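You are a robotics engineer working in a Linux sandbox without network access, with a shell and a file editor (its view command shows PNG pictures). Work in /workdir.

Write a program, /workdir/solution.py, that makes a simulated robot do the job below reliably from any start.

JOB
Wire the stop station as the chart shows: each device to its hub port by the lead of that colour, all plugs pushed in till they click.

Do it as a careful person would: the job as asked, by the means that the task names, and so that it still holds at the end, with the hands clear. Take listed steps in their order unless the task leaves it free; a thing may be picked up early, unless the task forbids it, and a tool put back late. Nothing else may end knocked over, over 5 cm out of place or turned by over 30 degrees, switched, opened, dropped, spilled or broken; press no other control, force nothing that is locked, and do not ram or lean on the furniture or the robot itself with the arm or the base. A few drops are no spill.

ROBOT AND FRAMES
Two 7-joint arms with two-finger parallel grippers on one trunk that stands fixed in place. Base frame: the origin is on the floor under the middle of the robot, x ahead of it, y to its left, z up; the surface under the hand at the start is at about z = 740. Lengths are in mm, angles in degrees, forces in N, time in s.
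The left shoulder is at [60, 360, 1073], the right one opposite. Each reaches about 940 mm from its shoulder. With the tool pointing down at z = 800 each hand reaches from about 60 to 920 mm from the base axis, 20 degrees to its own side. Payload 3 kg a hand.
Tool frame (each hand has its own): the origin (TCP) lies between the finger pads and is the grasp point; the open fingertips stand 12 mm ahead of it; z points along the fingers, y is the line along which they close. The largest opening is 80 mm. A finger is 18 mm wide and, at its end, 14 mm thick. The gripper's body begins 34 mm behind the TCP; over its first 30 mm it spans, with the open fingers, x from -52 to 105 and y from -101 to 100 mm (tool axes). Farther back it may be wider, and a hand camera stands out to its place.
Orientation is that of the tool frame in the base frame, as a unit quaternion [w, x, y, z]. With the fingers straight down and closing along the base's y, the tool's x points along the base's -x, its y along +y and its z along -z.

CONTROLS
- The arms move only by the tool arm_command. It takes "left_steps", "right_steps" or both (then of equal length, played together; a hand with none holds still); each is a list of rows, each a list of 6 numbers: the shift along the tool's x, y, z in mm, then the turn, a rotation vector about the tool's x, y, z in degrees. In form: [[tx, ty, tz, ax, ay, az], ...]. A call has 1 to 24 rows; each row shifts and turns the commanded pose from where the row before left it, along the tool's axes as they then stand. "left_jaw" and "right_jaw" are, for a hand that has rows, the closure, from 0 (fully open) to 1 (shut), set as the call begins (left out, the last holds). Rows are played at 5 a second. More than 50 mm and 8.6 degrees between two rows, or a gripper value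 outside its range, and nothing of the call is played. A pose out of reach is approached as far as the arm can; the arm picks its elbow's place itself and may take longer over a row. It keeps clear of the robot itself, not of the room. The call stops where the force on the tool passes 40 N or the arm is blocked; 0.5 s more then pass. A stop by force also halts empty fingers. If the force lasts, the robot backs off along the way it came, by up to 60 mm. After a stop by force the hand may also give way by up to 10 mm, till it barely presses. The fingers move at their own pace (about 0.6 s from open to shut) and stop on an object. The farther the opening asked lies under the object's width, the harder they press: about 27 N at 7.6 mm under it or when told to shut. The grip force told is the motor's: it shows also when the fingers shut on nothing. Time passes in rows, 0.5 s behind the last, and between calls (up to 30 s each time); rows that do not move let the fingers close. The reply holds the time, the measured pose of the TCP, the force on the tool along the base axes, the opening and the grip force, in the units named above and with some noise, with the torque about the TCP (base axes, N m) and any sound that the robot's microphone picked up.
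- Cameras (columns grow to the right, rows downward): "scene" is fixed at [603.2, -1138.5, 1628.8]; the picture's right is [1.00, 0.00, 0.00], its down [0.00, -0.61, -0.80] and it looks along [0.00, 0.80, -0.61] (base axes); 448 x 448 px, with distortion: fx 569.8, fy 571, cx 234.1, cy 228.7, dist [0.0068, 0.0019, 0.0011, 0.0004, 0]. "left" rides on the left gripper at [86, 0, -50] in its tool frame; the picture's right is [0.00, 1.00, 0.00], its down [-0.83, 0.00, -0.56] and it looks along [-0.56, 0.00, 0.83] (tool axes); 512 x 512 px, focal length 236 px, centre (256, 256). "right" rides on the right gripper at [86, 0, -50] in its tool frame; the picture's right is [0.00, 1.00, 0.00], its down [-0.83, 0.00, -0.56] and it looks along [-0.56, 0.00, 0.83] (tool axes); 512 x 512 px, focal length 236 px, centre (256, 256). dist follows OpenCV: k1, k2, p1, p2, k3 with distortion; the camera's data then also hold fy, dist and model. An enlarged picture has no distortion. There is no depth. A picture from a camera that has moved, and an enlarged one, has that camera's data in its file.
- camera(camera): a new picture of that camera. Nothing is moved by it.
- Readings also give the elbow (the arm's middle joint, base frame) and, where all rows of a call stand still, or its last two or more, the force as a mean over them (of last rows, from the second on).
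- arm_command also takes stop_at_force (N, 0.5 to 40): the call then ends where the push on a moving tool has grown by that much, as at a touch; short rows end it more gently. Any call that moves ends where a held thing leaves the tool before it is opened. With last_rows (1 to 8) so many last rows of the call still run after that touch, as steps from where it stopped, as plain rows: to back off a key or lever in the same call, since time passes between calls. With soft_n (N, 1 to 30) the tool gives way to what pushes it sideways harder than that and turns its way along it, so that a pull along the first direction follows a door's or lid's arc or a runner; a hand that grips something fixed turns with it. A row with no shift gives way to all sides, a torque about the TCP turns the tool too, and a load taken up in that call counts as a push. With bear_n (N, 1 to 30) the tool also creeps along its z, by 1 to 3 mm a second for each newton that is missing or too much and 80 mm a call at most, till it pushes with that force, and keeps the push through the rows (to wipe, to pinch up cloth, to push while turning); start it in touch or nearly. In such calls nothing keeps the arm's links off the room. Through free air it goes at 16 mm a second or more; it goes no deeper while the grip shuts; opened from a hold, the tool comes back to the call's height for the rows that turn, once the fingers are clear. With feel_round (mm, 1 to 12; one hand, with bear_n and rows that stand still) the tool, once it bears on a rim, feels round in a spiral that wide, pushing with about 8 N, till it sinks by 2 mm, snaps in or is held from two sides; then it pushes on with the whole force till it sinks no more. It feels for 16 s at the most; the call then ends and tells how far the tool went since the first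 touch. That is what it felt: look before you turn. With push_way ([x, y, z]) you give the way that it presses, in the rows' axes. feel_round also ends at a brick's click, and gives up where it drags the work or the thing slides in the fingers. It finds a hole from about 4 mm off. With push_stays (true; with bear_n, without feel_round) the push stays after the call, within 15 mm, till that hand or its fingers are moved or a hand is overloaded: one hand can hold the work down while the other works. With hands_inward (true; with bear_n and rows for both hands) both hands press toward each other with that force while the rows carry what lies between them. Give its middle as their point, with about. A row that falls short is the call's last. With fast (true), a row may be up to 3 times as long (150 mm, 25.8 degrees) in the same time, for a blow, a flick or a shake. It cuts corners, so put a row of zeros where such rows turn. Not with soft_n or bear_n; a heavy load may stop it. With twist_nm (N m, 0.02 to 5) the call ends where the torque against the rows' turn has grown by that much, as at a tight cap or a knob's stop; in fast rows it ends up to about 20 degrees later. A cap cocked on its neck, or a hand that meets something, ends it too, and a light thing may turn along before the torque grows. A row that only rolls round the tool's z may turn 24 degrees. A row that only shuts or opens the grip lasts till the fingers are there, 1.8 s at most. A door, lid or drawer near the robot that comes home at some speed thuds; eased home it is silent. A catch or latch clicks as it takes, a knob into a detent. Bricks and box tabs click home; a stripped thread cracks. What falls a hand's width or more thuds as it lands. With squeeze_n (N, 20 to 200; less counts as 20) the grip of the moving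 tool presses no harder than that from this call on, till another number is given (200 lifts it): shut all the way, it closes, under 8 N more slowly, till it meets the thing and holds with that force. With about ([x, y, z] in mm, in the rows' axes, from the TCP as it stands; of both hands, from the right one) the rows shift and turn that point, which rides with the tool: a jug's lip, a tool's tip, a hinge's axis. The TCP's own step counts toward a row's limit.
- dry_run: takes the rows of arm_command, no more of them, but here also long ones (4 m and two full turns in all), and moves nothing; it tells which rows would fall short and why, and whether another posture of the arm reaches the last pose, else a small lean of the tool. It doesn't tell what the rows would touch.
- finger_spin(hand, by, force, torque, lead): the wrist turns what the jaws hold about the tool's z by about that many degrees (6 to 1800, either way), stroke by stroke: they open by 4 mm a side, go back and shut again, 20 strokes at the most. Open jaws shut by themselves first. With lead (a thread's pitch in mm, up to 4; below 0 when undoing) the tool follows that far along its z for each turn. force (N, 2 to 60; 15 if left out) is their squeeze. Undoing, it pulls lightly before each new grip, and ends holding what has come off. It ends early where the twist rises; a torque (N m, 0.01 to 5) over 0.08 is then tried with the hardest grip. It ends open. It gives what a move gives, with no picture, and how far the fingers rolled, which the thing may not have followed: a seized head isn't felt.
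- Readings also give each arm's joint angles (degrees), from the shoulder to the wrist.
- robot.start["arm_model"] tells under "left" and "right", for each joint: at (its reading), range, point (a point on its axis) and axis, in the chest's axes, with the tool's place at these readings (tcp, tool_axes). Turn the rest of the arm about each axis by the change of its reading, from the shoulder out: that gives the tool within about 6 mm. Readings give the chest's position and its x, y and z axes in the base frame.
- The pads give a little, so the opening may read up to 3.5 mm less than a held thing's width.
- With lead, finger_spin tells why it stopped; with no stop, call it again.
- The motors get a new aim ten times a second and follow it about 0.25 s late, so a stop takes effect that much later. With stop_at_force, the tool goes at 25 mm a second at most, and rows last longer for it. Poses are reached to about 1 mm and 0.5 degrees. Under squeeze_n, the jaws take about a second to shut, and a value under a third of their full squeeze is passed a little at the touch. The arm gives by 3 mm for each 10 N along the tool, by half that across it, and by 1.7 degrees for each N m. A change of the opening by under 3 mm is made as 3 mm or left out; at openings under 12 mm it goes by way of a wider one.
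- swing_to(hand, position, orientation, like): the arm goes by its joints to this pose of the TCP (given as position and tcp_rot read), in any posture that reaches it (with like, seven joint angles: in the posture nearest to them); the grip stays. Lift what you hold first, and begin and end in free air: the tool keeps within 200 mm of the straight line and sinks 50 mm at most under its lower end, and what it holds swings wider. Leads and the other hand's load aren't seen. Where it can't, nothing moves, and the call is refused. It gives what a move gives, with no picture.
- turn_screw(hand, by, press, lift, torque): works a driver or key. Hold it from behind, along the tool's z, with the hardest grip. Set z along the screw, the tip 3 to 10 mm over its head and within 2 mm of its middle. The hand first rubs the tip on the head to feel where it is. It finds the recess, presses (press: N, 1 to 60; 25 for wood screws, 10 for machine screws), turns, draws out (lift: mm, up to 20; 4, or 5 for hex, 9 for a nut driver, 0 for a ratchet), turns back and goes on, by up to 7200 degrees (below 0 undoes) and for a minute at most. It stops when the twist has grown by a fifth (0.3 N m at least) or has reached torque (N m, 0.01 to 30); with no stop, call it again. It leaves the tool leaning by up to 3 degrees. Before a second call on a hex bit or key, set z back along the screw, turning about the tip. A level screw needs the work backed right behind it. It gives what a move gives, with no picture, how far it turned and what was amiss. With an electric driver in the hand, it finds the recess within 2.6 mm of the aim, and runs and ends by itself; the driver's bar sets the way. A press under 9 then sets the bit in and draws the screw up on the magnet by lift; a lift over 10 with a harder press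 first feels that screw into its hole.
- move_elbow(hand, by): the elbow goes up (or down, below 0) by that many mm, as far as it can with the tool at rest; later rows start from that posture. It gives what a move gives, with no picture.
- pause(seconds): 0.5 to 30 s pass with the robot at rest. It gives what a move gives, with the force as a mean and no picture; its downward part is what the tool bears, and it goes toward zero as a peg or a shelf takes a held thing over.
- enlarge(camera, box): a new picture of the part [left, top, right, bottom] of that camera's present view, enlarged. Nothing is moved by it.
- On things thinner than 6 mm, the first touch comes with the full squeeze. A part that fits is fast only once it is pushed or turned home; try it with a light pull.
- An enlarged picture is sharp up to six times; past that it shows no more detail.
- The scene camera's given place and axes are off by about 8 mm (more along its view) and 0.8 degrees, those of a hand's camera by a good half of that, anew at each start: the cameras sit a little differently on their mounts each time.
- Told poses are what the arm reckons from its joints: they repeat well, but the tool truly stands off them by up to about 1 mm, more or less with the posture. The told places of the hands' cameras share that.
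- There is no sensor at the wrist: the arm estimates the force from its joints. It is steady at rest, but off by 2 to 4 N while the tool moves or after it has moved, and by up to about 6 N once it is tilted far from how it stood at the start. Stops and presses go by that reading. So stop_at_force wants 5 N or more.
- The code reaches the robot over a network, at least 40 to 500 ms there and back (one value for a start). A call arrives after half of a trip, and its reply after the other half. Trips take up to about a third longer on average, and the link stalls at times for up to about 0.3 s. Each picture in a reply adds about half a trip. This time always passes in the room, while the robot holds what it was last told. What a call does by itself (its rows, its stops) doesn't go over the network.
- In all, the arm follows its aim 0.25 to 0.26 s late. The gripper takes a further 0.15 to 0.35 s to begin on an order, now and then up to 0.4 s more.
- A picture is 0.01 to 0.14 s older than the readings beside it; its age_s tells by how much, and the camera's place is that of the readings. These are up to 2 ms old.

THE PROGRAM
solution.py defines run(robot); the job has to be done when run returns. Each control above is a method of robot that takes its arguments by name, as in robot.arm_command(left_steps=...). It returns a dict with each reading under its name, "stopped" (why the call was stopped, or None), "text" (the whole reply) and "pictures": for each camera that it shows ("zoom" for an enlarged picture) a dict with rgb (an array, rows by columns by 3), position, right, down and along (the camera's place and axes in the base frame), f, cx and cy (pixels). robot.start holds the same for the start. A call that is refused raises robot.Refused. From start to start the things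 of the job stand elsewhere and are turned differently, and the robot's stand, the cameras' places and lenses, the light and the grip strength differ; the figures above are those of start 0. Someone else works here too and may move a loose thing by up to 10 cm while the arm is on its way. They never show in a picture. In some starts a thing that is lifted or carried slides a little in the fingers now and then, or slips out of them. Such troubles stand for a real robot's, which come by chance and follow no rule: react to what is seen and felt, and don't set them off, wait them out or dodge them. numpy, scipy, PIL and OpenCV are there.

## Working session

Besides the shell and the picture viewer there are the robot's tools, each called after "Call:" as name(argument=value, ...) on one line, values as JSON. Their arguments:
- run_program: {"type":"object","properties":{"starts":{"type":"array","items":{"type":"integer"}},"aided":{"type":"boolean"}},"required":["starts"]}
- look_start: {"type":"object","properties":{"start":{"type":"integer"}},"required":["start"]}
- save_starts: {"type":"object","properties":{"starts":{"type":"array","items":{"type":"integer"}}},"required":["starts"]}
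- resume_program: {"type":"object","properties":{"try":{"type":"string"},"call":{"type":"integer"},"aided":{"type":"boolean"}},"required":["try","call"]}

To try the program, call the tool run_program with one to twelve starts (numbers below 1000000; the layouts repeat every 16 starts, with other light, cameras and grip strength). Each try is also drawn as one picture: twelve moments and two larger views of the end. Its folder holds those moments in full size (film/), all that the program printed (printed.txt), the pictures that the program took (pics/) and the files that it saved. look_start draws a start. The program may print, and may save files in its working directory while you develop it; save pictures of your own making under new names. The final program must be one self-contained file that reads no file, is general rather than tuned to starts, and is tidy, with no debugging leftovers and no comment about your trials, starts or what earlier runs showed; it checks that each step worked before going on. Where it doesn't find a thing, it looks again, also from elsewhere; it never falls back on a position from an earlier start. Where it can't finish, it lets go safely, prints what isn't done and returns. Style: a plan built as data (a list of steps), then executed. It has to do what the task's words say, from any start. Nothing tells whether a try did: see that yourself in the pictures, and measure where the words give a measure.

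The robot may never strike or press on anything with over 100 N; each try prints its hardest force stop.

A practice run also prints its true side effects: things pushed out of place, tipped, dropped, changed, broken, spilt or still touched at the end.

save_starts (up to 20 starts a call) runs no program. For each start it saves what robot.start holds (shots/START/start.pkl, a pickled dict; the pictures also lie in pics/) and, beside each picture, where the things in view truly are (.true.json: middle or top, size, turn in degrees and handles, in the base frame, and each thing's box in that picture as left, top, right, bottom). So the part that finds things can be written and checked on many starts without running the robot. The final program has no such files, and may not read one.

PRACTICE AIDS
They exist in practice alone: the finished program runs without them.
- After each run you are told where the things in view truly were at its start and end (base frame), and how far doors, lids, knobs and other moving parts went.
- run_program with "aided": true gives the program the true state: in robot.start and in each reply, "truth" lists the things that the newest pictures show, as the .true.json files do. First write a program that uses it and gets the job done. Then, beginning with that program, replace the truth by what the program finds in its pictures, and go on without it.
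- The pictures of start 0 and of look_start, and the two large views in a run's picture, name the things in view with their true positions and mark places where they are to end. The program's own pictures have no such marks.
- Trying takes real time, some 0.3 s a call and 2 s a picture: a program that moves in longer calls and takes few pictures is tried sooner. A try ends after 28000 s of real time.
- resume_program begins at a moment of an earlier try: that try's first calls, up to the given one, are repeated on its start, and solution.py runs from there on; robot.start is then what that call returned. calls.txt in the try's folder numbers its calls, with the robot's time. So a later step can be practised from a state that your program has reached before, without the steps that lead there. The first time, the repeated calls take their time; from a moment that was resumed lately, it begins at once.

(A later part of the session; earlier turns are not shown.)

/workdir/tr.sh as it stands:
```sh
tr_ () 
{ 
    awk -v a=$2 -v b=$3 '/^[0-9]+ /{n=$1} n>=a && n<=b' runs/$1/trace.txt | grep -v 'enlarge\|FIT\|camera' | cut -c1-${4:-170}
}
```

```bash
cd /workdir && cat src/p6_job.py
```

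```text
# ---------------------------------------------------------------- the job

class Job:
    """The steps of the plan, and what they have found out so far."""

    def __init__(self, robot):
        self.arms = Arms(robot)
        self.station = self.label_texts = None
        self.wires = []
        self.wire = self.way = None         # the lead in work, and how it is taken from the table
        self.holding = {}                   # by hand: ON_PLUG, ON_CORD or ON_ANYTHING
        self.tried = []                     # where leads have been taken before
        self.failures = 0                   # since the last lead was plugged in

    def open_wires(self):
        return [wire for wire in self.wires if wire not in self.station.wired]

    def look_with_both(self, x, y, apart, z, yaw=0, pitch=0, roll=0):
        self.arms.rise(TABLE + 150)
        self.arms.move({hand: hand_pose([x, y + side * apart, z], side * yaw, pitch, side * roll)
                        for hand, side in SIDE.items()}, dict.fromkeys(HANDS, WIDE_OPEN))
        return [self.arms.look(hand) for hand in HANDS]

    def overview(self, face, middle):
        back, aside, height = OVERVIEWS[self.failures % len(OVERVIEWS)]
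        views = self.look_with_both(face - back, middle + aside, 220, TABLE + height)
        self.arms.put_elbows_out()
        return views

    def survey(self):
        """Finds the sockets, the table's edge and the cameras' true mounts."""
        views = self.overview(*STRAIGHT_AHEAD)
        labels = find_rail(views)
        face, middle = labels[:, 0].mean(), labels[[0, -1], 1].mean()
        for back, apart, height, *angles in SURVEY_POSES:
            views += self.look_with_both(face - back, middle, apart, TABLE + height, *angles)
        self.arms.mounts, labels = calibrate(views, labels, {hand: self.arms.pose(hand).of(PADS) for hand in HANDS})
        edge = find_edge(self.overview(face, middle), face)
        self.station = Station(labels - np.outer(LABEL_RISE, [0, 0, 1]), edge)
        NOTE(self.station.face, self.station.sockets[4], edge)

    def read_labels(self):
        """Takes down what each label on the rail says, from an enlarged picture by the nearer camera."""
        station, self.label_texts = self.station, []
        back, apart, height, *angles = LABEL_POSES[self.failures % len(LABEL_POSES)]
        views = self.look_with_both(station.face - back, station.middle, apart, TABLE + height, *angles)
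        for socket, rise, size, lines in zip(station.sockets, LABEL_RISE, LABEL_SIZES, 2 - IS_PORT):
            middle = socket - rise * DOWN
            view = min(views, key=lambda view: np.linalg.norm(view.place - middle))
            close = self.arms.look(view.hand, view.box_around(view.project(middle), 50))
            self.label_texts.append(label_writing(close, middle, size, lines))

    def read_chart(self):
        """Reads the chart from enlarged pictures, till two readings agree."""
        face, readings = self.station.face, []
        for back, apart in ((140, 150), (190, 165), (110, 230)):
            for view in self.look_with_both(face - back, self.station.middle / 2, apart, TABLE + 340, 0, 48):
                try:
                    close = self.arms.look(view.hand, chart_box(view, find_bars(view, face)))
                    wires = read_rows(close, find_bars(close, face), self.label_texts)
                except Trouble as trouble:
                    NOTE(trouble)
                    continue
                if wires in readings:
                    self.wires = wires
                    NOTE(wires)
                    return
                readings.append(wires)
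        raise Trouble("the chart cannot be read")

    def planners(self, maps, colours):
        """A planner for each of these leads, from the map that shows it best."""
        leads = {colour: max((m.lead(colour, colours) for m in maps), key=Lead.clearness) for colour in colours}
        covered = {colour: covered_points(maps, colour) for colour in COLOURS}
        filled = {colour: np.concatenate([covered[colour], lead.points()]) for colour, lead in leads.items()}
        return {colour: Planner(self.arms, self.station, lead, covered[colour],
                                np.concatenate([filled.get(c, covered[c]) for c in COLOURS if c != colour]))
                for colour, lead in leads.items()}

    def scan(self):
        station = self.station
        maps = [TableMap(view, station, [station.edge - 90, view.place[1] - 480],
                         [station.face + 60, view.place[1] + 480], 1.5)
                for view in self.overview(station.face, station.middle)]
        return self.planners(maps, [wire.colour for wire in self.open_wires()])

    def close_look(self, hand, place):
        return TableMap(self.arms.look(hand), self.station, place - 140, place + 140, 1.0)

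    def covering(self, planners, first):
        """How deep the leads will lie under bows when their turns come, in the best order that begins so."""
        wires = self.open_wires()
        shares = {(under.colour, over.colour): planners[under.colour].share_under(over)
                  for under, over in product(wires, self.wires)}
        return min(sum(sum(shares[wire.colour, over.colour] for over in (*self.station.wired, *order[:index])) ** 2
                       for index, wire in enumerate(order)) for order in permutations(wires) if order[0] is first)

    def choose_lead(self):
        """Chooses a lead that lies free, and after which no other one has to be drawn from under many bows."""
        if self.holding:
            return
        self.wire, options = None, []
        planners, tried = self.scan(), point_tree(self.tried)
        for wire in self.open_wires():
            planner = planners[wire.colour]
            delay = 3 * min(planner.lead.buried, 4) + 10 * self.covering(planners, wire)
            options += [(way.cost + delay + 2 * len(tried.query_ball_point(way.grip.place[:2], 20)), wire, way)
                        for way in planner.ways()]
            NOTE("", wire.colour, "%.1f" % delay, cheapest(o[2] for o in options if o[1] is wire))
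        if not options:
            raise Trouble("no lead lies where it can be taken")
        _, self.wire, self.way = min(options, key=lambda option: option[0])
        NOTE("", "WAY", self.wire.colour, self.way, planners)
        self.tried.append(self.way.grip.place[:2])

    def waiting_pose(self, hand, *other_ys):
        """Where a hand is out of the way of the other one, which works at these places across the table."""
        y = max([SIDE[hand] * y + 420 for y in other_ys] + [240])
        return hand_pose([self.station.face - 260, SIDE[hand] * y, TABLE + 260])

    def plug_grip(self, close):
        """The grip on the chosen plug as a close look shows it."""
        colour, chosen = self.wire.colour, self.way.plug
        planner = self.planners([close], [colour])[colour]
        NOTE("", chosen, *planner.lead.plugs)
        way = cheapest(way for plug in planner.lead.plugs for way in planner.by_plug(plug, self.way.hand)
                       if np.linalg.norm(plug.place - chosen.place) < 20 and abs(wrap(plug.yaw - chosen.yaw)) < 25)
        return way and way.grip

    def cord_grip(self, close):
        """The grip on the chosen piece of cord as a close look shows it."""
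        offsets = close.covered(self.wire.colour) - self.way.grip.place[:2]
        offsets = offsets[np.linalg.norm(offsets, axis=1) < self.way.opening / 2]
        return self.way.grip.moved(*offsets.mean(0), 0) if len(offsets) > 25 else None

    def take_lead(self):
        """Looks at the chosen part of the lead from close by, and takes it as it lies then."""
        if self.holding:
            return
        arms, hand, grip = self.arms, self.way.hand, self.way.grip
        refine = self.cord_grip if self.way.tail else self.plug_grip
        hover = arms.within_reach(hand, grip.moved(*(-85 * grip.axes[:, 2] * [0.5, 0.5, 1])))
        arms.move({hand: [hover.moved(0, 0, 45), hover],
                   OTHER[hand]: 2 * [self.waiting_pose(OTHER[hand], hover.place[1], 0)]}, {hand: self.way.opening})
        grip = refine(self.close_look(hand, grip.place[:2]))
        if not grip:
            raise Trouble(f"the {self.wire.colour} lead does not lie as it did")
        arms.lower(hand, grip)
        self.close_on(hand, self.way.widths)

    def draw_out(self):
        """A lead that is held at an unknown place along it is laid down in the open, to be taken anew."""
        if ON_ANYTHING in self.holding.values():
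            self.lay_down()
            raise Trouble(f"the {self.wire.colour} lead lay hemmed in and had to be drawn out")

    def close_on(self, hand, widths):
        self.arms.set_opening(hand, SHUT)
        if not self.arms.holds(hand, widths):
            raise Trouble(f"the {self.wire.colour} lead was missed")
        self.holding[hand] = widths

    def check_held(self):
        if not all(self.arms.holds(*held) for held in self.holding.items()):
            raise Trouble(f"the {self.wire.colour} lead has slipped out")

    def hanging_pose(self, hand, height):
        """The pose of a hand from which the lower plug hangs at this height."""
        place = self.station.hanging_place(height)
        if self.holding[hand] != ON_PLUG:
            return hand_pose(place + CORD_HANG * [np.sign(self.way.tail), 1, 1] + DOWN * abs(self.way.tail))
        yaw = -SIDE[hand] * 50 * (self.failures % 3)
        return plug_pose(place[:2] + turned(PLUG_HANG[:2], yaw), height + PLUG_HANG[2], yaw)

    def hoist(self):
        """Lifts the lead straight up till it is off the table, and brings it between the hands."""
        if len(self.holding) > 1:
            return
        arms, (hand,) = self.arms, self.holding
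        here, top = arms.pose(hand), self.hanging_pose(hand, CATCH_HEIGHT)
        if here.place[2] < top.place[2] - 130:
            start = here.moved(*(-30 * here.axes[:, 2]))
            clear = start.moved(-shortfall(self.station.face - start.place[0], 150), 0, 0)
            heights = np.linspace(start.place[2], top.place[2] - 50, 4)[1:]
            try:
                arms.move({hand: [start] + [arms.within_reach(hand, clear.at_height(z)) for z in heights]},
                          pace=22.0, stop_at_force=15)
            except Trouble:
                if arms.holds(hand, self.holding.pop(hand)):    # it has snagged: back down, to let go with slack
                    arms.move({hand: start}, pace=22.0)
                raise
            self.check_held()
        arms.move({hand: top}, pace=16.0)
        self.check_held()

    def plug_at_rest(self, hand, place, nose, looks):
        """The hanging plug's middle and its nose's way, once so many looks at uneven times agree."""
        sightings = []
        for seconds in 6 * (0.5, 0.9, 1.3):
            found = find_hanging(self.arms.look(hand, HANGING_BOX), self.wire.colour, self.station.edge, place, nose)
            sightings = (sightings + [found])[-looks:] if found else []
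            if len(sightings) == looks and np.ptp(sightings, axis=0)[0].max() < 3:
                return np.mean(sightings, axis=0)
            self.arms.call("pause", seconds=seconds)
            self.check_held()
        raise Trouble(f"the hanging {self.wire.colour} plug is not seen at rest")

    def catch_plug(self):
        """Takes the hanging plug with the free hand, which stops on its way to look at it."""
        if len(self.holding) > 1:
            return
        arms, (holder,) = self.arms, self.holding
        hand, place, nose = OTHER[holder], self.station.hanging_place(), DOWN
        arms.move({hand: catch_pose(hand, place, back=130)}, {hand: WIDE_OPEN})
        arms.call("pause", seconds=7)
        for back, looks in CATCH_LOOKS:
            arms.move({hand: catch_pose(hand, place, nose, back)}, pace=15.0)
            place, nose = self.plug_at_rest(hand, place, nose, looks)
        arms.move({hand: catch_pose(hand, place, nose)}, pace=12.0)
        self.close_on(hand, ON_PLUG)

    def put_cord_down(self):
        """A hand that has the lead by its cord lowers its end beside the other hand and lets go."""
        for hand in [hand for hand, widths in self.holding.items() if widths == ON_CORD]:
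            arms, tail = self.arms, abs(self.way.tail)
            aside = SIDE[hand] * min(165, 0.72 * (CORD_LENGTH - tail))
            low = hand_pose(at_height(arms.pose(OTHER[hand]).place[:2] + [0, aside], TABLE + max(105, tail - 20)))
            arms.move({hand: [low.at_height((low.place[2] + arms.pose(hand).place[2]) / 2), low]}, pace=25.0)
            self.check_held()
            del self.holding[hand]
            arms.command({hand: np.zeros((6, 6))}, {hand: WIDE_OPEN})
            arms.move({hand: [low.moved(0, 0, 150), self.waiting_pose(hand, 0)]}, pace=25.0)

    def door_pose(self, hand, back=0.0, up=0.0, hold=USUAL_HOLD):
        """The hand with its plug's nose just before its socket, rolled toward its shoulder if that is far."""
        x, y, z = self.station.sockets[self.wire.socket(hand)]
        for roll in range(0, 29, 2):
            seated = plug_pose([x - NUT_FRONT, y], z, 0, -SIDE[hand] * roll, hold)
            if self.arms.spare_reach(hand, seated) > 18:
                break
        return seated.moved(NUT_FRONT - PLUG_HALF - 6 - back, 0, up)

    def standby_pose(self, hand):
        """Where a hand keeps its plug while the other one works at its socket."""
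        span = np.ptp(self.station.sockets[[self.wire.device, self.wire.port], 1])
        return self.door_pose(hand, 25, 45).moved(0, SIDE[hand] * max(0, HANDS_APART + 15 - span), 0)

    def carry_to_rail(self):
        """Brings the hands before the sockets. The upper one starts, to draw the cord clear of the other's camera."""
        arms, first = self.arms, self.wire.hand_at(self.wire.device)
        goals = {first: self.door_pose(first, 15, 45), OTHER[first]: self.standby_pose(OTHER[first])}
        heights = {hand: 0.45 * arms.pose(hand).place[2] + 0.55 * (TABLE + 170) for hand in HANDS}
        sides = {hand: plug_pose((self.station.face - 130, side * 140), heights[hand]) for hand, side in SIDE.items()}
        upper = max(HANDS, key=heights.get)
        arms.move({upper: sides[upper]}, pace=25.0)
        arms.move({hand: [sides[hand], goals[hand]] for hand in HANDS}, pace=25.0, stop_at_force=20)
        self.measured_hold(OTHER[first])

    def measured_hold(self, hand, droop=0.0):
        """How the plug sits in the hand. One that could not be pushed in so is given up, to be taken anew."""
        self.check_held()
        socket, hold = self.wire.socket(hand), find_hold(self.arms.look(hand, PLUG_BOX), self.arms.pose(hand), droop)
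        housing_top = self.station.sockets[socket, 2] + HOUSING_RISE[socket]
        if not hold or self.door_pose(hand, hold=hold).of(BROW)[2] < housing_top - 1:
            del self.holding[hand]
            raise Trouble(f"a {self.wire.colour} plug sits badly in the fingers")
        return hold

    def plug_in(self, socket):
        """Sets the plug straight before its socket, feels it in and pushes till it clicks."""
        arms, hand, hold, droop = self.arms, self.wire.hand_at(socket), USUAL_HOLD, 0.0
        for push, spiral in PUSHES:
            arms.move({hand: self.door_pose(hand, 15, 8, hold)}, pace=20.0)
            hold = self.measured_hold(hand, droop)
            door = self.door_pose(hand, hold=hold)
            arms.move({hand: [door.moved(-8, 0, 0), door]}, pace=8.0)
            self.check_held()
            reply = arms.command({hand: np.zeros((4, 6))}, bear_n=push, feel_round=spiral,
                                 push_way=door.axes[0].tolist())
            NOTE(arms.pose(hand).place - door.place)
            if "snap" in reply.get("heard", ""):
                self.wire.seats[hand] = arms.pose(hand)
                del self.holding[hand]
                arms.let_go(hand)
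                return
            ahead, _, up = arms.pose(hand).place - door.place
            if ahead > 9:       # it has jammed askew, by about a degree for each mm that the hand has risen
                droop += up
            arms.move({hand: arms.pose(hand).moved(-25, 0, 0)}, pace=8.0)
        raise Trouble(f"the {self.wire.colour} plug does not click in")

    def plug_into_device(self):
        self.plug_in(self.wire.device)
        hand = self.wire.hand_at(self.wire.device)
        self.arms.move({hand: self.waiting_pose(hand, self.station.sockets[self.wire.port, 1])})

    def plug_into_hub(self):
        self.arms.move({self.wire.hand_at(self.wire.port): self.door_pose(self.wire.hand_at(self.wire.port), 15, 40)})
        self.plug_in(self.wire.port)
        self.station.wired.append(self.wire)
        self.wire, self.way, self.failures = None, None, 0

    def inspect(self):
        """Looks that all plugs which were pushed in still stand in their sockets."""
        station = self.station
        unseen = list(product(station.wired, HANDS))
        for back, apart, height, *angles in INSPECTIONS:
            views = self.look_with_both(station.face - back, station.middle, apart, TABLE + height, *angles)
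            unseen = [(wire, hand) for wire, hand in unseen
                      if not any(shows_plug(view, station.sockets[wire.socket(hand)], wire.colour) for view in views)]
            if not unseen:
                return
        self.wire = unseen[0][0]
        self.wire.seats = {hand: seat for hand, seat in self.wire.seats.items() if (self.wire, hand) not in unseen}
        station.wired.remove(self.wire)
        raise Trouble(f"a {self.wire.colour} plug has come out")

    def keep_one_hold(self):
        """Frees and clears away the hands but for one, which has the lead or is to pull its plug out."""
        arms = self.arms
        held = [hold for hold in self.holding.items() if arms.holds(*hold)]
        held.sort(key=lambda hold: arms.pose(hold[0]).place[2])
        seated = list(self.wire.seats if self.wire else [])
        self.holding = {} if seated else dict(held[-1:])
        for hand in set(HANDS) - set(self.holding):
            pose = arms.pose(hand)
            with suppress(Trouble):
                if pose.place[0] > self.station.face - 80 and pose.place[2] < TABLE + 120:
                    arms.move({hand: pose.moved(-25, 0, 0)}, pace=8.0)
                if arms.holds(hand, ON_ANYTHING) or pose.place[2] < TABLE + 190:
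                    arms.let_go(hand)
        for hand in {*seated, *self.holding}:
            ys = [0, arms.pose(hand).place[1], self.station.sockets[self.wire.socket(hand), 1]]
            arms.move({OTHER[hand]: [arms.pose(OTHER[hand]).moved(0, 20 * SIDE[OTHER[hand]], 50),
                                     self.waiting_pose(OTHER[hand], *ys)]})

    def pull_out(self):
        """Pulls out a plug whose lead has come loose at its other end, so that it can be hung up again."""
        arms = self.arms
        if self.wire and self.wire.seats:
            (hand, seat), = self.wire.seats.items()
            arms.move({hand: seat.moved(*(-70 * seat.axes[:, 2]))}, {hand: PLUG_OPENING - 3})
            arms.lower(hand, seat.moved(-3, 0, 0))
            self.close_on(hand, ON_PLUG)
            self.wire.seats = {}
            arms.move({hand: seat.moved(-35, 0, 0)}, pace=4.0)

    def lay_down(self):
        """Lays a held lead down along the table, on the hand's side of the plugged ones."""
        for hand in list(self.holding):
            self.hoist()
            top, touching = (self.hanging_pose(hand, height).moved(0, SIDE[hand] * LAYING_SIDE, 0)
                             for height in (CATCH_HEIGHT, TABLE + 20))
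            aside = SIDE[hand] * (LAYING_SIDE + 0.65 * (touching.place[2] - TABLE))
            end = Pose(self.station.hanging_place(TABLE + 40) + [30, aside, 0], touching.axes)
            self.holding.clear()
            self.arms.move({hand: [top, touching, end.at_height(0.5 * (touching.place[2] + TABLE)), end]}, pace=16.0)
            self.arms.let_go(hand)

    def start_afresh(self):
        """After every fourth failure the lead is laid down, to be taken anew."""
        if self.failures % 4 == 0:
            self.lay_down()

    def clear_hands(self):
        if not self.holding:
            self.arms.rise(TABLE + 200)

    def all_wired(self):
        return not self.open_wires()


# ---------------------------------------------------------------- the plan

@dataclass
class Stage:
    """Steps that are gone through till a goal is reached, or till they have failed so often in a row."""
    goal: str
    steps: list
    reached: Callable
    patience: int


PLAN = [
    Stage("finding the sockets", [Job.survey], lambda job: job.station, 3),
    Stage("reading the chart", [Job.read_labels, Job.read_chart], lambda job: job.wires, 3),
    Stage("plugging in the leads", [Job.choose_lead, Job.take_lead, Job.draw_out, Job.hoist, Job.catch_plug,
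                                    Job.put_cord_down, Job.hoist, Job.catch_plug, Job.carry_to_rail,
                                    Job.plug_into_device, Job.plug_into_hub, Job.inspect], Job.all_wired, 15),
]
RECOVERY = [Job.keep_one_hold, Job.pull_out, Job.start_afresh, Job.clear_hands]
GIVING_UP = [Job.lay_down, Job.clear_hands]
MOST_ROUNDS = 60
BAD_PICTURE = (ValueError, IndexError, cv2.error)       # what the fitting raises where a picture shows nothing of use


def attempt(job, steps):
    """Goes through the steps till one fails, and tells whether all of them worked."""
    try:
        for step in steps:
            NOTE(step.__name__)
            step(job)
    except (Trouble, *BAD_PICTURE) as trouble:
        NOTE("TROUBLE", step.__name__, trouble, job.arms.look("left") and job.arms.look("right") and "")
        print(f"Trouble: {trouble}.")
        return False
    return True


def run(robot):
    job = Job(robot)
    for stage in PLAN:
        job.failures = 0
        for _ in range(MOST_ROUNDS):
            if stage.reached(job) or job.failures >= stage.patience:
                break
            if not attempt(job, stage.steps):
                job.failures += 1
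                for step in RECOVERY:
                    attempt(job, [step])
        if not stage.reached(job):
            for step in GIVING_UP:
                attempt(job, [step])
            print(f"Not done: {stage.goal}.", *(f"The {wire.colour} lead is not in." for wire in job.open_wires()))
            return
    print("All leads are plugged in as the chart shows.")
```

View /workdir/runs/052_start329/film.png

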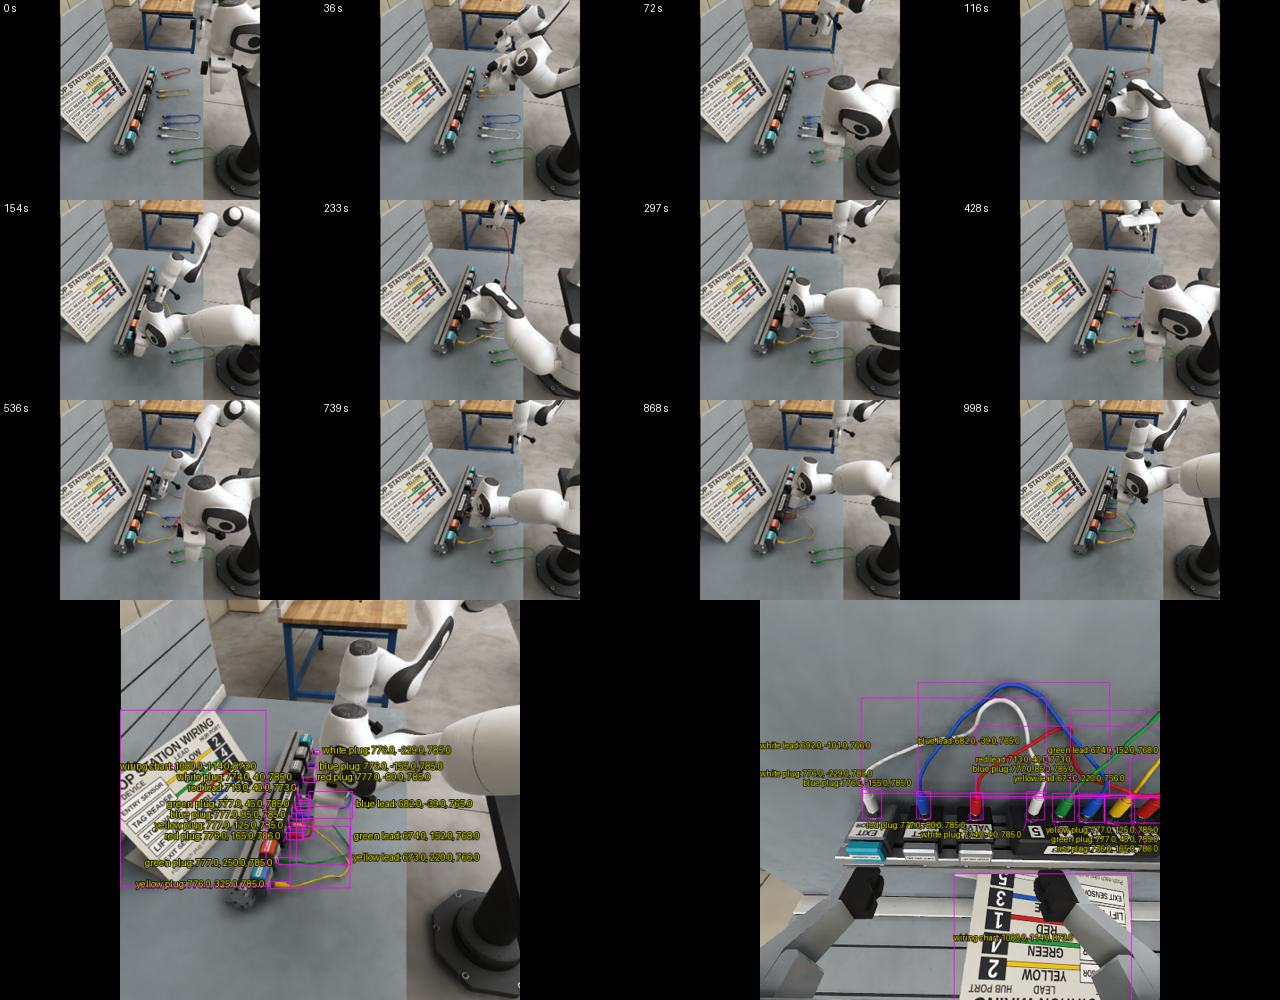

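```bash
cd /workdir && . ./tr.sh; tr_ 052_start329 145 340 200
```

```text
145 t 301.2 l [675.4, 196.5, 940.9] F [0.0, -3.2, 0.0] w 80.0   
145 t 301.2 r [675.1, -104.9, 940.6] F [-0.7, -0.1, -0.6] w 80.0   
  # choose_lead
148 t 303.3 l [556.5, 285.0, 1040.8] F [-0.5, -3.5, -0.9] w 80.0   
148 t 303.3 r [554.5, -154.8, 1037.7] F [-1.4, 0.0, -0.4] w 80.0   
151 t 305.2 l [556.5, 285.2, 1040.6] F [0.7, -2.3, 0.0] w 80.0   
152 t 306.6 r [554.4, -153.6, 1038.9] F [-0.6, 1.4, 1.2] w 80.0   
  #  green 10.1 take left 0.1 tail 0 at [570. 374.] 19 plug(578,377,19 deg,0.96)
  #  blue 3.1 take right 0.8 tail 0 at [649. 103.] 11 plug(658,105,11 deg,0.85)
  #  white 3.1 take left 1.8 tail 0 at [676. 196.] 4 plug(685,196,4 deg,0.92)
  #  WAY blue take right 0.8 tail 0 at [649. 103.] 11 plug(658,105,11 deg,0.85) 
      green ['plug(578,377,19 deg,0.96)44', 'plug(594,327,18 deg,0.96)44'] buried 0
      blue ['plug(650,149,9 deg,0.90)44', 'plug(658,105,11 deg,0.85)44'] buried 0
      white ['plug(685,196,4 deg,0.92)27', 'plug(671,244,0 deg,0.82)1'] buried 0
  # take_lead
153 t 311.4 l [535.8, 519.9, 1000.0] F [-0.2, -2.9, 0.0] w 80.0   
153 t 311.4 r [633.8, 100.1, 834.1] F [-1.0, 0.9, -0.8] w 29.2   
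  #  plug(658,105,11 deg,0.85) plug(661,107,12 deg,0.96) plug(652,152,11 deg,0.86)
155 t 313.8 r [652.7, 103.8, 773.7] F [-1.7, 1.5, 0.6] w 29.2   
156 t 316.0 r [651.7, 105.3, 755.6] F [-1.9, 1.5, -1.0] w 29.2   
157 t 317.3 r [651.7, 105.3, 755.6] F [-1.9, 1.5, -1.3] w 13.6   
  # draw_out
  # hoist
158 t 323.0 r [647.5, 100.2, 862.5] F [5.4, 2.1, -6.5] w 13.6  stopped in row 9 (right hand): the force on the tool changed by as much as was asked; the commanded pose now lies on the row's line, as f
159 t 324.7 r [639.9, 104.2, 786.2] F [0.7, 0.4, 0.0] w 13.6   
  # TROUBLE hoist stopped in row 9 (right hand): the force on the tool changed by as much as was asked; the commanded pose now lies on the row's line, as far along as the tool got 
  # keep_one_hold
162 t 326.2 r [639.9, 104.2, 786.2] F [0.3, 0.5, 0.1] w 25.6   
163 t 327.7 r [624.3, 97.3, 847.5] F [20.0, 7.8, -10.6] w 25.6   
  # pull_out
  # start_afresh
  # clear_hands
164 t 329.0 r [616.2, 98.4, 944.2] F [-0.1, 0.2, -0.3] w 25.6   pop
  # TROUBLE clear_hands the right hand did not arrive 
  # choose_lead
167 t 332.1 l [594.9, 186.0, 1020.3] F [0.0, -1.3, -0.1] w 80.0   
167 t 332.1 r [594.4, -253.1, 1019.4] F [-1.4, 2.3, -1.5] w 79.8   
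170 t 333.6 l [594.5, 186.1, 1019.9] F [0.4, -2.1, -0.6] w 80.0   
  #  green 12.5 take left 0.1 tail 0 at [570. 373.] 18 plug(579,376,18 deg,0.95)
  #  blue 15.5 take right 1.4 tail 0 at [664. 109.] 8 plug(673,111,8 deg,0.95)
  #  white 3.5 cord left 3.5 tail 50 at [593. 243.] 3 plug(672,246,6 deg,0.86)
  #  WAY white cord left 3.5 tail 50 at [593. 243.] 3 plug(672,246,6 deg,0.86) 
      green ['plug(595,327,18 deg,0.96)29', 'plug(579,376,18 deg,0.95)25'] buried 0
      blue ['plug(673,111,8 deg,0.95)44', 'plug(655,173,16 deg,0.74)44'] buried 4
      white ['plug(686,198,4 deg,0.91)44', 'plug(672,246,6 deg,0.86)44'] buried 0
  # take_lead
171 t 337.2 l [592.8, 242.1, 838.4] F [0.0, -2.1, -0.3] w 20.4   
171 t 337.2 r [535.7, -419.6, 1000.3] F [0.3, 1.0, -0.8] w 79.8   
173 t 339.2 l [593.0, 242.7, 770.7] F [1.3, -0.5, 0.5] w 20.4   
174 t 341.4 l [593.5, 241.9, 753.4] F [-0.1, -0.8, 0.5] w 20.4   
175 t 342.8 l [593.5, 242.0, 753.4] F [-0.2, -1.1, 0.5] w 2.8   
  # draw_out
  # hoist
176 t 359.3 l [594.1, 243.5, 1151.3] F [-0.6, -2.9, -1.7] w 2.8   
177 t 364.2 l [625.9, -0.1, 1202.0] F [0.9, -1.1, -0.4] w 2.8   
  # catch_plug
178 t 368.1 r [649.5, -120.1, 884.6] F [-2.6, -1.5, -2.4] w 79.8   
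180 t 377.1 r [634.1, -93.3, 884.4] F [-3.8, -1.5, -3.3] w 79.8   
182 t 380.3 r [626.5, -71.8, 883.4] F [-3.3, -1.2, -3.5] w 79.8   
188 t 389.8 r [614.4, -51.7, 883.9] F [-3.6, -2.6, -3.0] w 79.8   
194 t 399.8 r [591.7, -16.3, 883.7] F [-3.3, -0.4, -2.1] w 79.8   
195 t 401.7 r [591.9, -16.6, 883.7] F [-3.6, -0.8, -2.3] w 13.6   
  # put_cord_down
196 t 406.7 l [593.1, 150.4, 845.2] F [0.2, -2.1, 0.2] w 2.8   
197 t 409.2 l [592.6, 150.1, 845.4] F [0.7, -2.0, 0.3] w 80.0   
198 t 414.5 l [533.8, 419.8, 1000.4] F [0.5, -2.3, -0.9] w 80.0   
  # hoist
199 t 428.4 r [606.9, -41.5, 1198.5] F [-3.4, -0.7, -2.9] w 13.6   
200 t 433.5 r [623.3, 51.8, 1249.7] F [-0.1, 1.7, -2.0] w 13.6   
  # catch_plug
201 t 437.4 l [649.1, 119.4, 885.2] F [-0.3, 0.2, -0.1] w 80.0   
203 t 446.4 l [634.0, 93.8, 884.1] F [0.3, -0.2, 0.0] w 80.0   
205 t 449.7 l [624.3, 85.0, 884.3] F [0.3, -0.1, 2.2] w 80.0   
209 t 455.6 l [616.0, 74.3, 884.2] F [0.7, -0.3, 0.0] w 80.0   
215 t 465.6 l [594.4, 33.6, 886.7] F [-1.0, 0.8, -0.1] w 80.0   
216 t 467.2 l [594.4, 33.8, 886.5] F [-0.8, 1.0, -0.1] w 13.6   
  # carry_to_rail
217 t 470.7 r [655.2, -141.1, 1071.4] F [-1.0, 1.5, -0.1] w 13.6   
218 t 481.9 l [692.9, 80.2, 870.3] F [-0.8, -2.3, -0.3] w 13.6   
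218 t 481.9 r [698.2, -188.8, 944.8] F [-0.4, 1.1, 0.1] w 13.6   
219 t 487.3 l [724.8, 29.1, 838.7] F [0.6, -2.2, -1.0] w 13.6   
219 t 487.3 r [734.1, -230.8, 838.2] F [0.2, 2.2, 0.1] w 13.6   
  #  HOLD [ 9.8  0.7 -7.3  1.1  0. ] 69.57431
  # plug_into_device
221 t 489.8 r [734.7, -232.0, 801.5] F [-1.2, 1.0, 0.5] w 13.6   
  #  HOLD [ 9.8 -0.8 -6.6  0.2 -0. ] 71.0
223 t 492.5 r [748.2, -231.2, 792.2] F [-0.1, 0.4, -1.4] w 13.6   
224 t 497.4 r [767.8, -231.0, 792.7] F [-0.3, 2.3, -0.7] w 13.6  stopped in row 4 (right hand): it sank and bears again, or is held from two sides; the commanded pose is now the measured one snap
  # [19.3 -0.1  0.6]
225 t 498.6 r [768.1, -231.1, 792.2] F [-0.4, 0.8, -0.1] w 26.4   
226 t 500.1 r [746.3, -230.1, 858.2] F [0.5, 0.3, 0.1] w 26.4   
227 t 502.6 r [534.5, -417.4, 999.9] F [0.6, 1.3, -1.1] w 26.4   
  # plug_into_hub
228 t 503.5 l [734.6, 4.1, 832.7] F [0.1, 0.3, 0.1] w 13.6   
229 t 504.8 l [735.2, 1.1, 801.9] F [-0.5, -2.3, -0.2] w 13.6   
  #  HOLD [ 9.8  0.  -7.3  1.   0.2] 74.423805
231 t 507.4 l [748.7, 2.1, 793.0] F [-0.8, -1.5, -0.4] w 13.6   
232 t 511.8 l [766.5, 2.6, 793.3] F [-2.0, -2.0, -1.5] w 13.6  stopped in row 4 (left hand): it sank and bears again, or is held from two sides; the commanded pose is now the measured one snap
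  # [17.3  0.1  0.4]
233 t 512.9 l [767.0, 2.1, 793.2] F [1.2, -3.0, 0.4] w 25.6   
234 t 514.5 l [745.7, 2.1, 859.2] F [0.8, -1.9, 0.0] w 25.6   
  # inspect
235 t 515.4 l [746.3, 2.3, 890.0] F [0.0, -2.6, -0.8] w 25.6   
236 t 518.8 l [675.0, 194.9, 940.9] F [0.6, -1.1, 0.2] w 79.6   
236 t 518.8 r [674.7, -104.0, 939.6] F [-0.8, 0.8, -0.2] w 80.0   
239 t 521.7 l [705.3, 246.2, 970.1] F [0.3, -1.9, -1.4] w 79.6   
239 t 521.7 r [705.2, -154.8, 970.5] F [-0.9, 0.2, -0.9] w 80.0   
  # TROUBLE inspect a red plug has come out 
  # keep_one_hold
244 t 524.9 l [534.7, 419.9, 999.4] F [1.4, -1.7, -1.7] w 79.6   
  # pull_out
245 t 527.3 r [744.8, -81.2, 860.6] F [-0.9, -0.5, 0.5] w 25.8   
246 t 528.9 r [764.3, -81.2, 812.0] F [-1.3, 1.7, 0.6] w 25.8   
247 t 531.9 r [764.0, -81.0, 793.7] F [-0.4, 0.5, -0.9] w 25.8   
248 t 533.2 r [764.1, -81.1, 793.8] F [-0.5, 0.3, -0.3] w 13.6   
249 t 536.0 r [731.6, -81.3, 795.0] F [1.4, 1.6, -0.2] w 13.6   pop
  # start_afresh
  # clear_hands
  # choose_lead
  # take_lead
  # draw_out
  # hoist
250 t 542.7 r [668.2, -82.2, 910.7] F [4.0, 2.7, -8.0] w 13.6  stopped in row 10 (right hand): the force on the tool changed by as much as was asked; the commanded pose now lies on the row's line, as 
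251 t 544.8 r [719.3, -79.9, 825.5] F [-0.7, 1.2, -1.2] w 13.6   
  # TROUBLE hoist stopped in row 10 (right hand): the force on the tool changed by as much as was asked; the commanded pose now lies on the row's line, as far along as the tool got 
  # keep_one_hold
254 t 547.0 r [695.5, -80.0, 825.2] F [-0.1, 1.4, 0.0] w 13.6   
255 t 548.4 r [695.3, -80.0, 825.2] F [0.0, 1.3, 0.2] w 25.6   
256 t 549.9 r [672.4, -80.7, 891.3] F [0.0, 1.4, -0.5] w 25.6   
  # pull_out
  # start_afresh
  # clear_hands
257 t 551.0 r [672.2, -81.3, 939.9] F [0.2, 0.9, -0.6] w 25.6   
  # choose_lead
258 t 552.5 l [574.8, 375.3, 1011.0] F [0.3, -0.9, -0.1] w 79.6   
258 t 552.5 r [575.4, -64.6, 1010.8] F [0.1, -0.3, -0.4] w 80.0   
261 t 554.7 l [574.9, 375.4, 1011.4] F [0.8, -3.1, -0.3] w 79.6   
262 t 556.1 r [575.4, -64.4, 1010.7] F [-0.9, 0.8, -0.8] w 80.0   
  #  green 8.3 take left 0.1 tail 0 at [570. 374.] 19 plug(579,376,19 deg,0.97)
  #  red 1.9 cord left 3.8 tail 70 at [627. -56.] -18 plug(722,-86,-18 deg,0.89)
  #  blue 15.1 take right 1.0 tail 0 at [664. 109.] 16 plug(672,111,9 deg,0.95)
  #  WAY red cord left 3.8 tail 70 at [627. -56.] -18 plug(722,-86,-18 deg,0.89) 
      green ['plug(579,376,19 deg,0.97)29', 'plug(595,327,19 deg,0.95)32'] buried 0
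      red ['plug(614,159,62 deg,0.89)44', 'plug(722,-86,-18 deg,0.89)44'] buried 0
      blue ['plug(672,111,9 deg,0.95)44', 'plug(655,173,13 deg,0.72)44'] buried 10
  # take_lead
263 t 561.4 l [626.0, -56.7, 838.2] F [0.0, -1.8, 0.6] w 20.4   
263 t 561.4 r [533.5, -476.3, 1000.2] F [-0.1, 0.7, -0.4] w 80.0   
265 t 563.3 l [627.5, -55.8, 769.9] F [2.4, -1.4, 1.2] w 20.4   
266 t 565.6 l [626.5, -57.7, 753.3] F [0.7, 0.0, 0.6] w 20.4   
267 t 566.7 l [626.7, -57.5, 752.6] F [-0.2, -0.7, 0.3] w 2.8   
  # draw_out
  # hoist
268 t 582.7 l [627.1, -56.6, 1131.3] F [0.2, -1.7, -2.1] w 2.8   
269 t 584.7 l [625.8, 0.2, 1181.1] F [0.0, -2.2, -1.7] w 2.8   
  # catch_plug
270 t 588.6 r [651.0, -120.3, 882.6] F [-3.2, -0.4, -3.6] w 80.0   
272 t 597.5 r [633.6, -94.1, 884.2] F [-3.5, -2.1, -3.5] w 80.0   
274 t 600.9 r [617.0, -68.8, 903.1] F [-3.2, -1.5, -1.6] w 80.0   
282 t 614.8 r [611.4, -35.6, 903.4] F [-5.4, -1.5, -2.4] w 80.0   
292 t 631.8 r [588.4, -1.6, 903.4] F [-3.5, -1.4, -1.9] w 80.0   
293 t 633.4 r [588.3, -0.9, 904.1] F [-3.2, -1.9, -2.6] w 13.6   
  # put_cord_down
294 t 638.5 l [587.8, 164.4, 845.3] F [0.7, -2.0, 0.2] w 2.8   
295 t 641.4 l [588.0, 164.7, 845.5] F [0.9, -1.9, 0.3] w 80.0   
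296 t 646.4 l [535.3, 419.1, 1000.9] F [-1.2, -2.8, 0.1] w 80.0   
  # hoist
297 t 659.7 r [602.2, -27.7, 1199.2] F [-4.3, 0.2, -3.1] w 13.6   
298 t 665.2 r [572.8, 54.2, 1242.7] F [-1.6, 1.0, -2.6] w 13.6   
299 t 666.8 r [568.4, 66.2, 1249.2] F [-0.5, 1.0, -2.7] w 13.6   
  # catch_plug
300 t 670.7 l [649.0, 119.8, 883.6] F [0.3, -1.3, 0.7] w 80.0   
302 t 679.6 l [634.1, 93.7, 884.4] F [-0.2, 0.9, -0.6] w 80.0   
304 t 683.2 l [598.4, 94.7, 885.6] F [1.3, -0.6, -0.5] w 80.0   
308 t 689.5 l [589.4, 82.6, 886.3] F [0.4, -0.2, 0.7] w 80.0   
314 t 699.6 l [567.9, 43.8, 886.4] F [0.3, -0.4, 2.6] w 80.0   
315 t 701.3 l [568.1, 43.8, 886.4] F [-0.2, 0.5, 1.9] w 13.6   
  # carry_to_rail
316 t 705.6 r [655.9, -139.6, 1070.6] F [-1.7, 1.3, 0.0] w 13.6   
317 t 716.9 l [692.4, 160.0, 870.7] F [0.4, -1.5, 1.3] w 13.6   
317 t 716.9 r [697.9, -109.9, 948.2] F [-1.3, 0.9, -0.4] w 13.6   
318 t 722.3 l [724.9, 177.8, 838.1] F [1.7, -2.7, 0.7] w 13.6   
318 t 722.3 r [735.1, -83.3, 837.7] F [-1.0, 1.8, -0.7] w 13.6   
  #  HOLD [ 9.2  0.5 -8.4  1.   0.3] 73.17199
  # plug_into_device
320 t 724.8 r [734.6, -81.4, 801.5] F [-1.0, 1.7, -0.1] w 13.6   
  #  HOLD [10.8 -0.6 -6.1  0.9  0.1] 76.73598
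322 t 727.6 r [748.5, -81.8, 791.9] F [-1.1, 2.1, -0.7] w 13.6   
323 t 732.1 r [766.1, -80.5, 793.0] F [-3.0, 1.5, -0.7] w 13.6  stopped in row 4 (right hand): it sank and bears again, or is held from two sides; the commanded pose is now the measured one snap
  # [18.2  1.1  1.3]
324 t 733.4 r [766.1, -80.5, 793.0] F [-2.7, 1.3, 0.3] w 25.6   
325 t 734.8 r [744.4, -80.3, 859.2] F [-0.9, 1.7, -1.2] w 25.6   
326 t 737.3 r [535.7, -257.0, 999.9] F [-0.9, 0.7, -1.4] w 25.6   
  # plug_into_hub
327 t 738.1 l [735.6, 163.4, 833.4] F [-0.2, -2.1, -0.8] w 13.6   
328 t 739.4 l [734.9, 162.5, 801.8] F [0.2, -2.3, 0.1] w 13.6   
  #  HOLD [ 9.8  0.7 -8.2  1.5 -0.3] 72.223595
330 t 742.1 l [750.0, 161.7, 793.8] F [-1.4, -1.7, 0.7] w 13.6   
331 t 746.8 l [767.7, 162.8, 794.9] F [-0.3, -1.9, -1.8] w 13.6  stopped in row 4 (left hand): it sank and bears again, or is held from two sides; the commanded pose is now the measured one snap
  # [17.8  0.7  1. ]
332 t 748.0 l [767.7, 162.7, 795.0] F [-0.9, -1.9, -0.6] w 25.6   
333 t 749.5 l [747.9, 161.7, 861.6] F [1.3, -2.3, -1.3] w 25.6   
  # inspect
334 t 750.3 l [747.6, 162.2, 889.5] F [0.7, -3.6, 0.9] w 25.6   
335 t 752.2 l [675.3, 195.3, 940.2] F [0.7, -2.3, -0.4] w 80.0   
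335 t 752.2 r [675.6, -104.6, 940.5] F [-0.1, 0.8, -0.7] w 80.0   
  # choose_lead
338 t 754.4 l [555.5, 285.5, 1040.1] F [0.6, -0.9, -0.8] w 80.0   
338 t 754.4 r [553.9, -154.6, 1038.3] F [-0.6, 0.2, -1.0] w 80.0   
  #  green 4.1 take left 0.1 tail 0 at [570. 374.] 19 plug(578,376,19 deg,0.96)
  #  blue 0.8 take right 0.8 tail 0 at [661. 105.] 14 plug(670,107,14 deg,0.95)
  #  WAY blue take right 0.8 tail 0 at [661. 105.] 14 plug(670,107,14 deg,0.95) 
      green ['plug(594,327,18 deg,0.97)44', 'plug(578,376,19 deg,0.96)44'] buried 0
      blue ['plug(670,107,14 deg,0.95)44', 'plug(653,171,13 deg,0.79)44'] buried 0
  # take_lead
```

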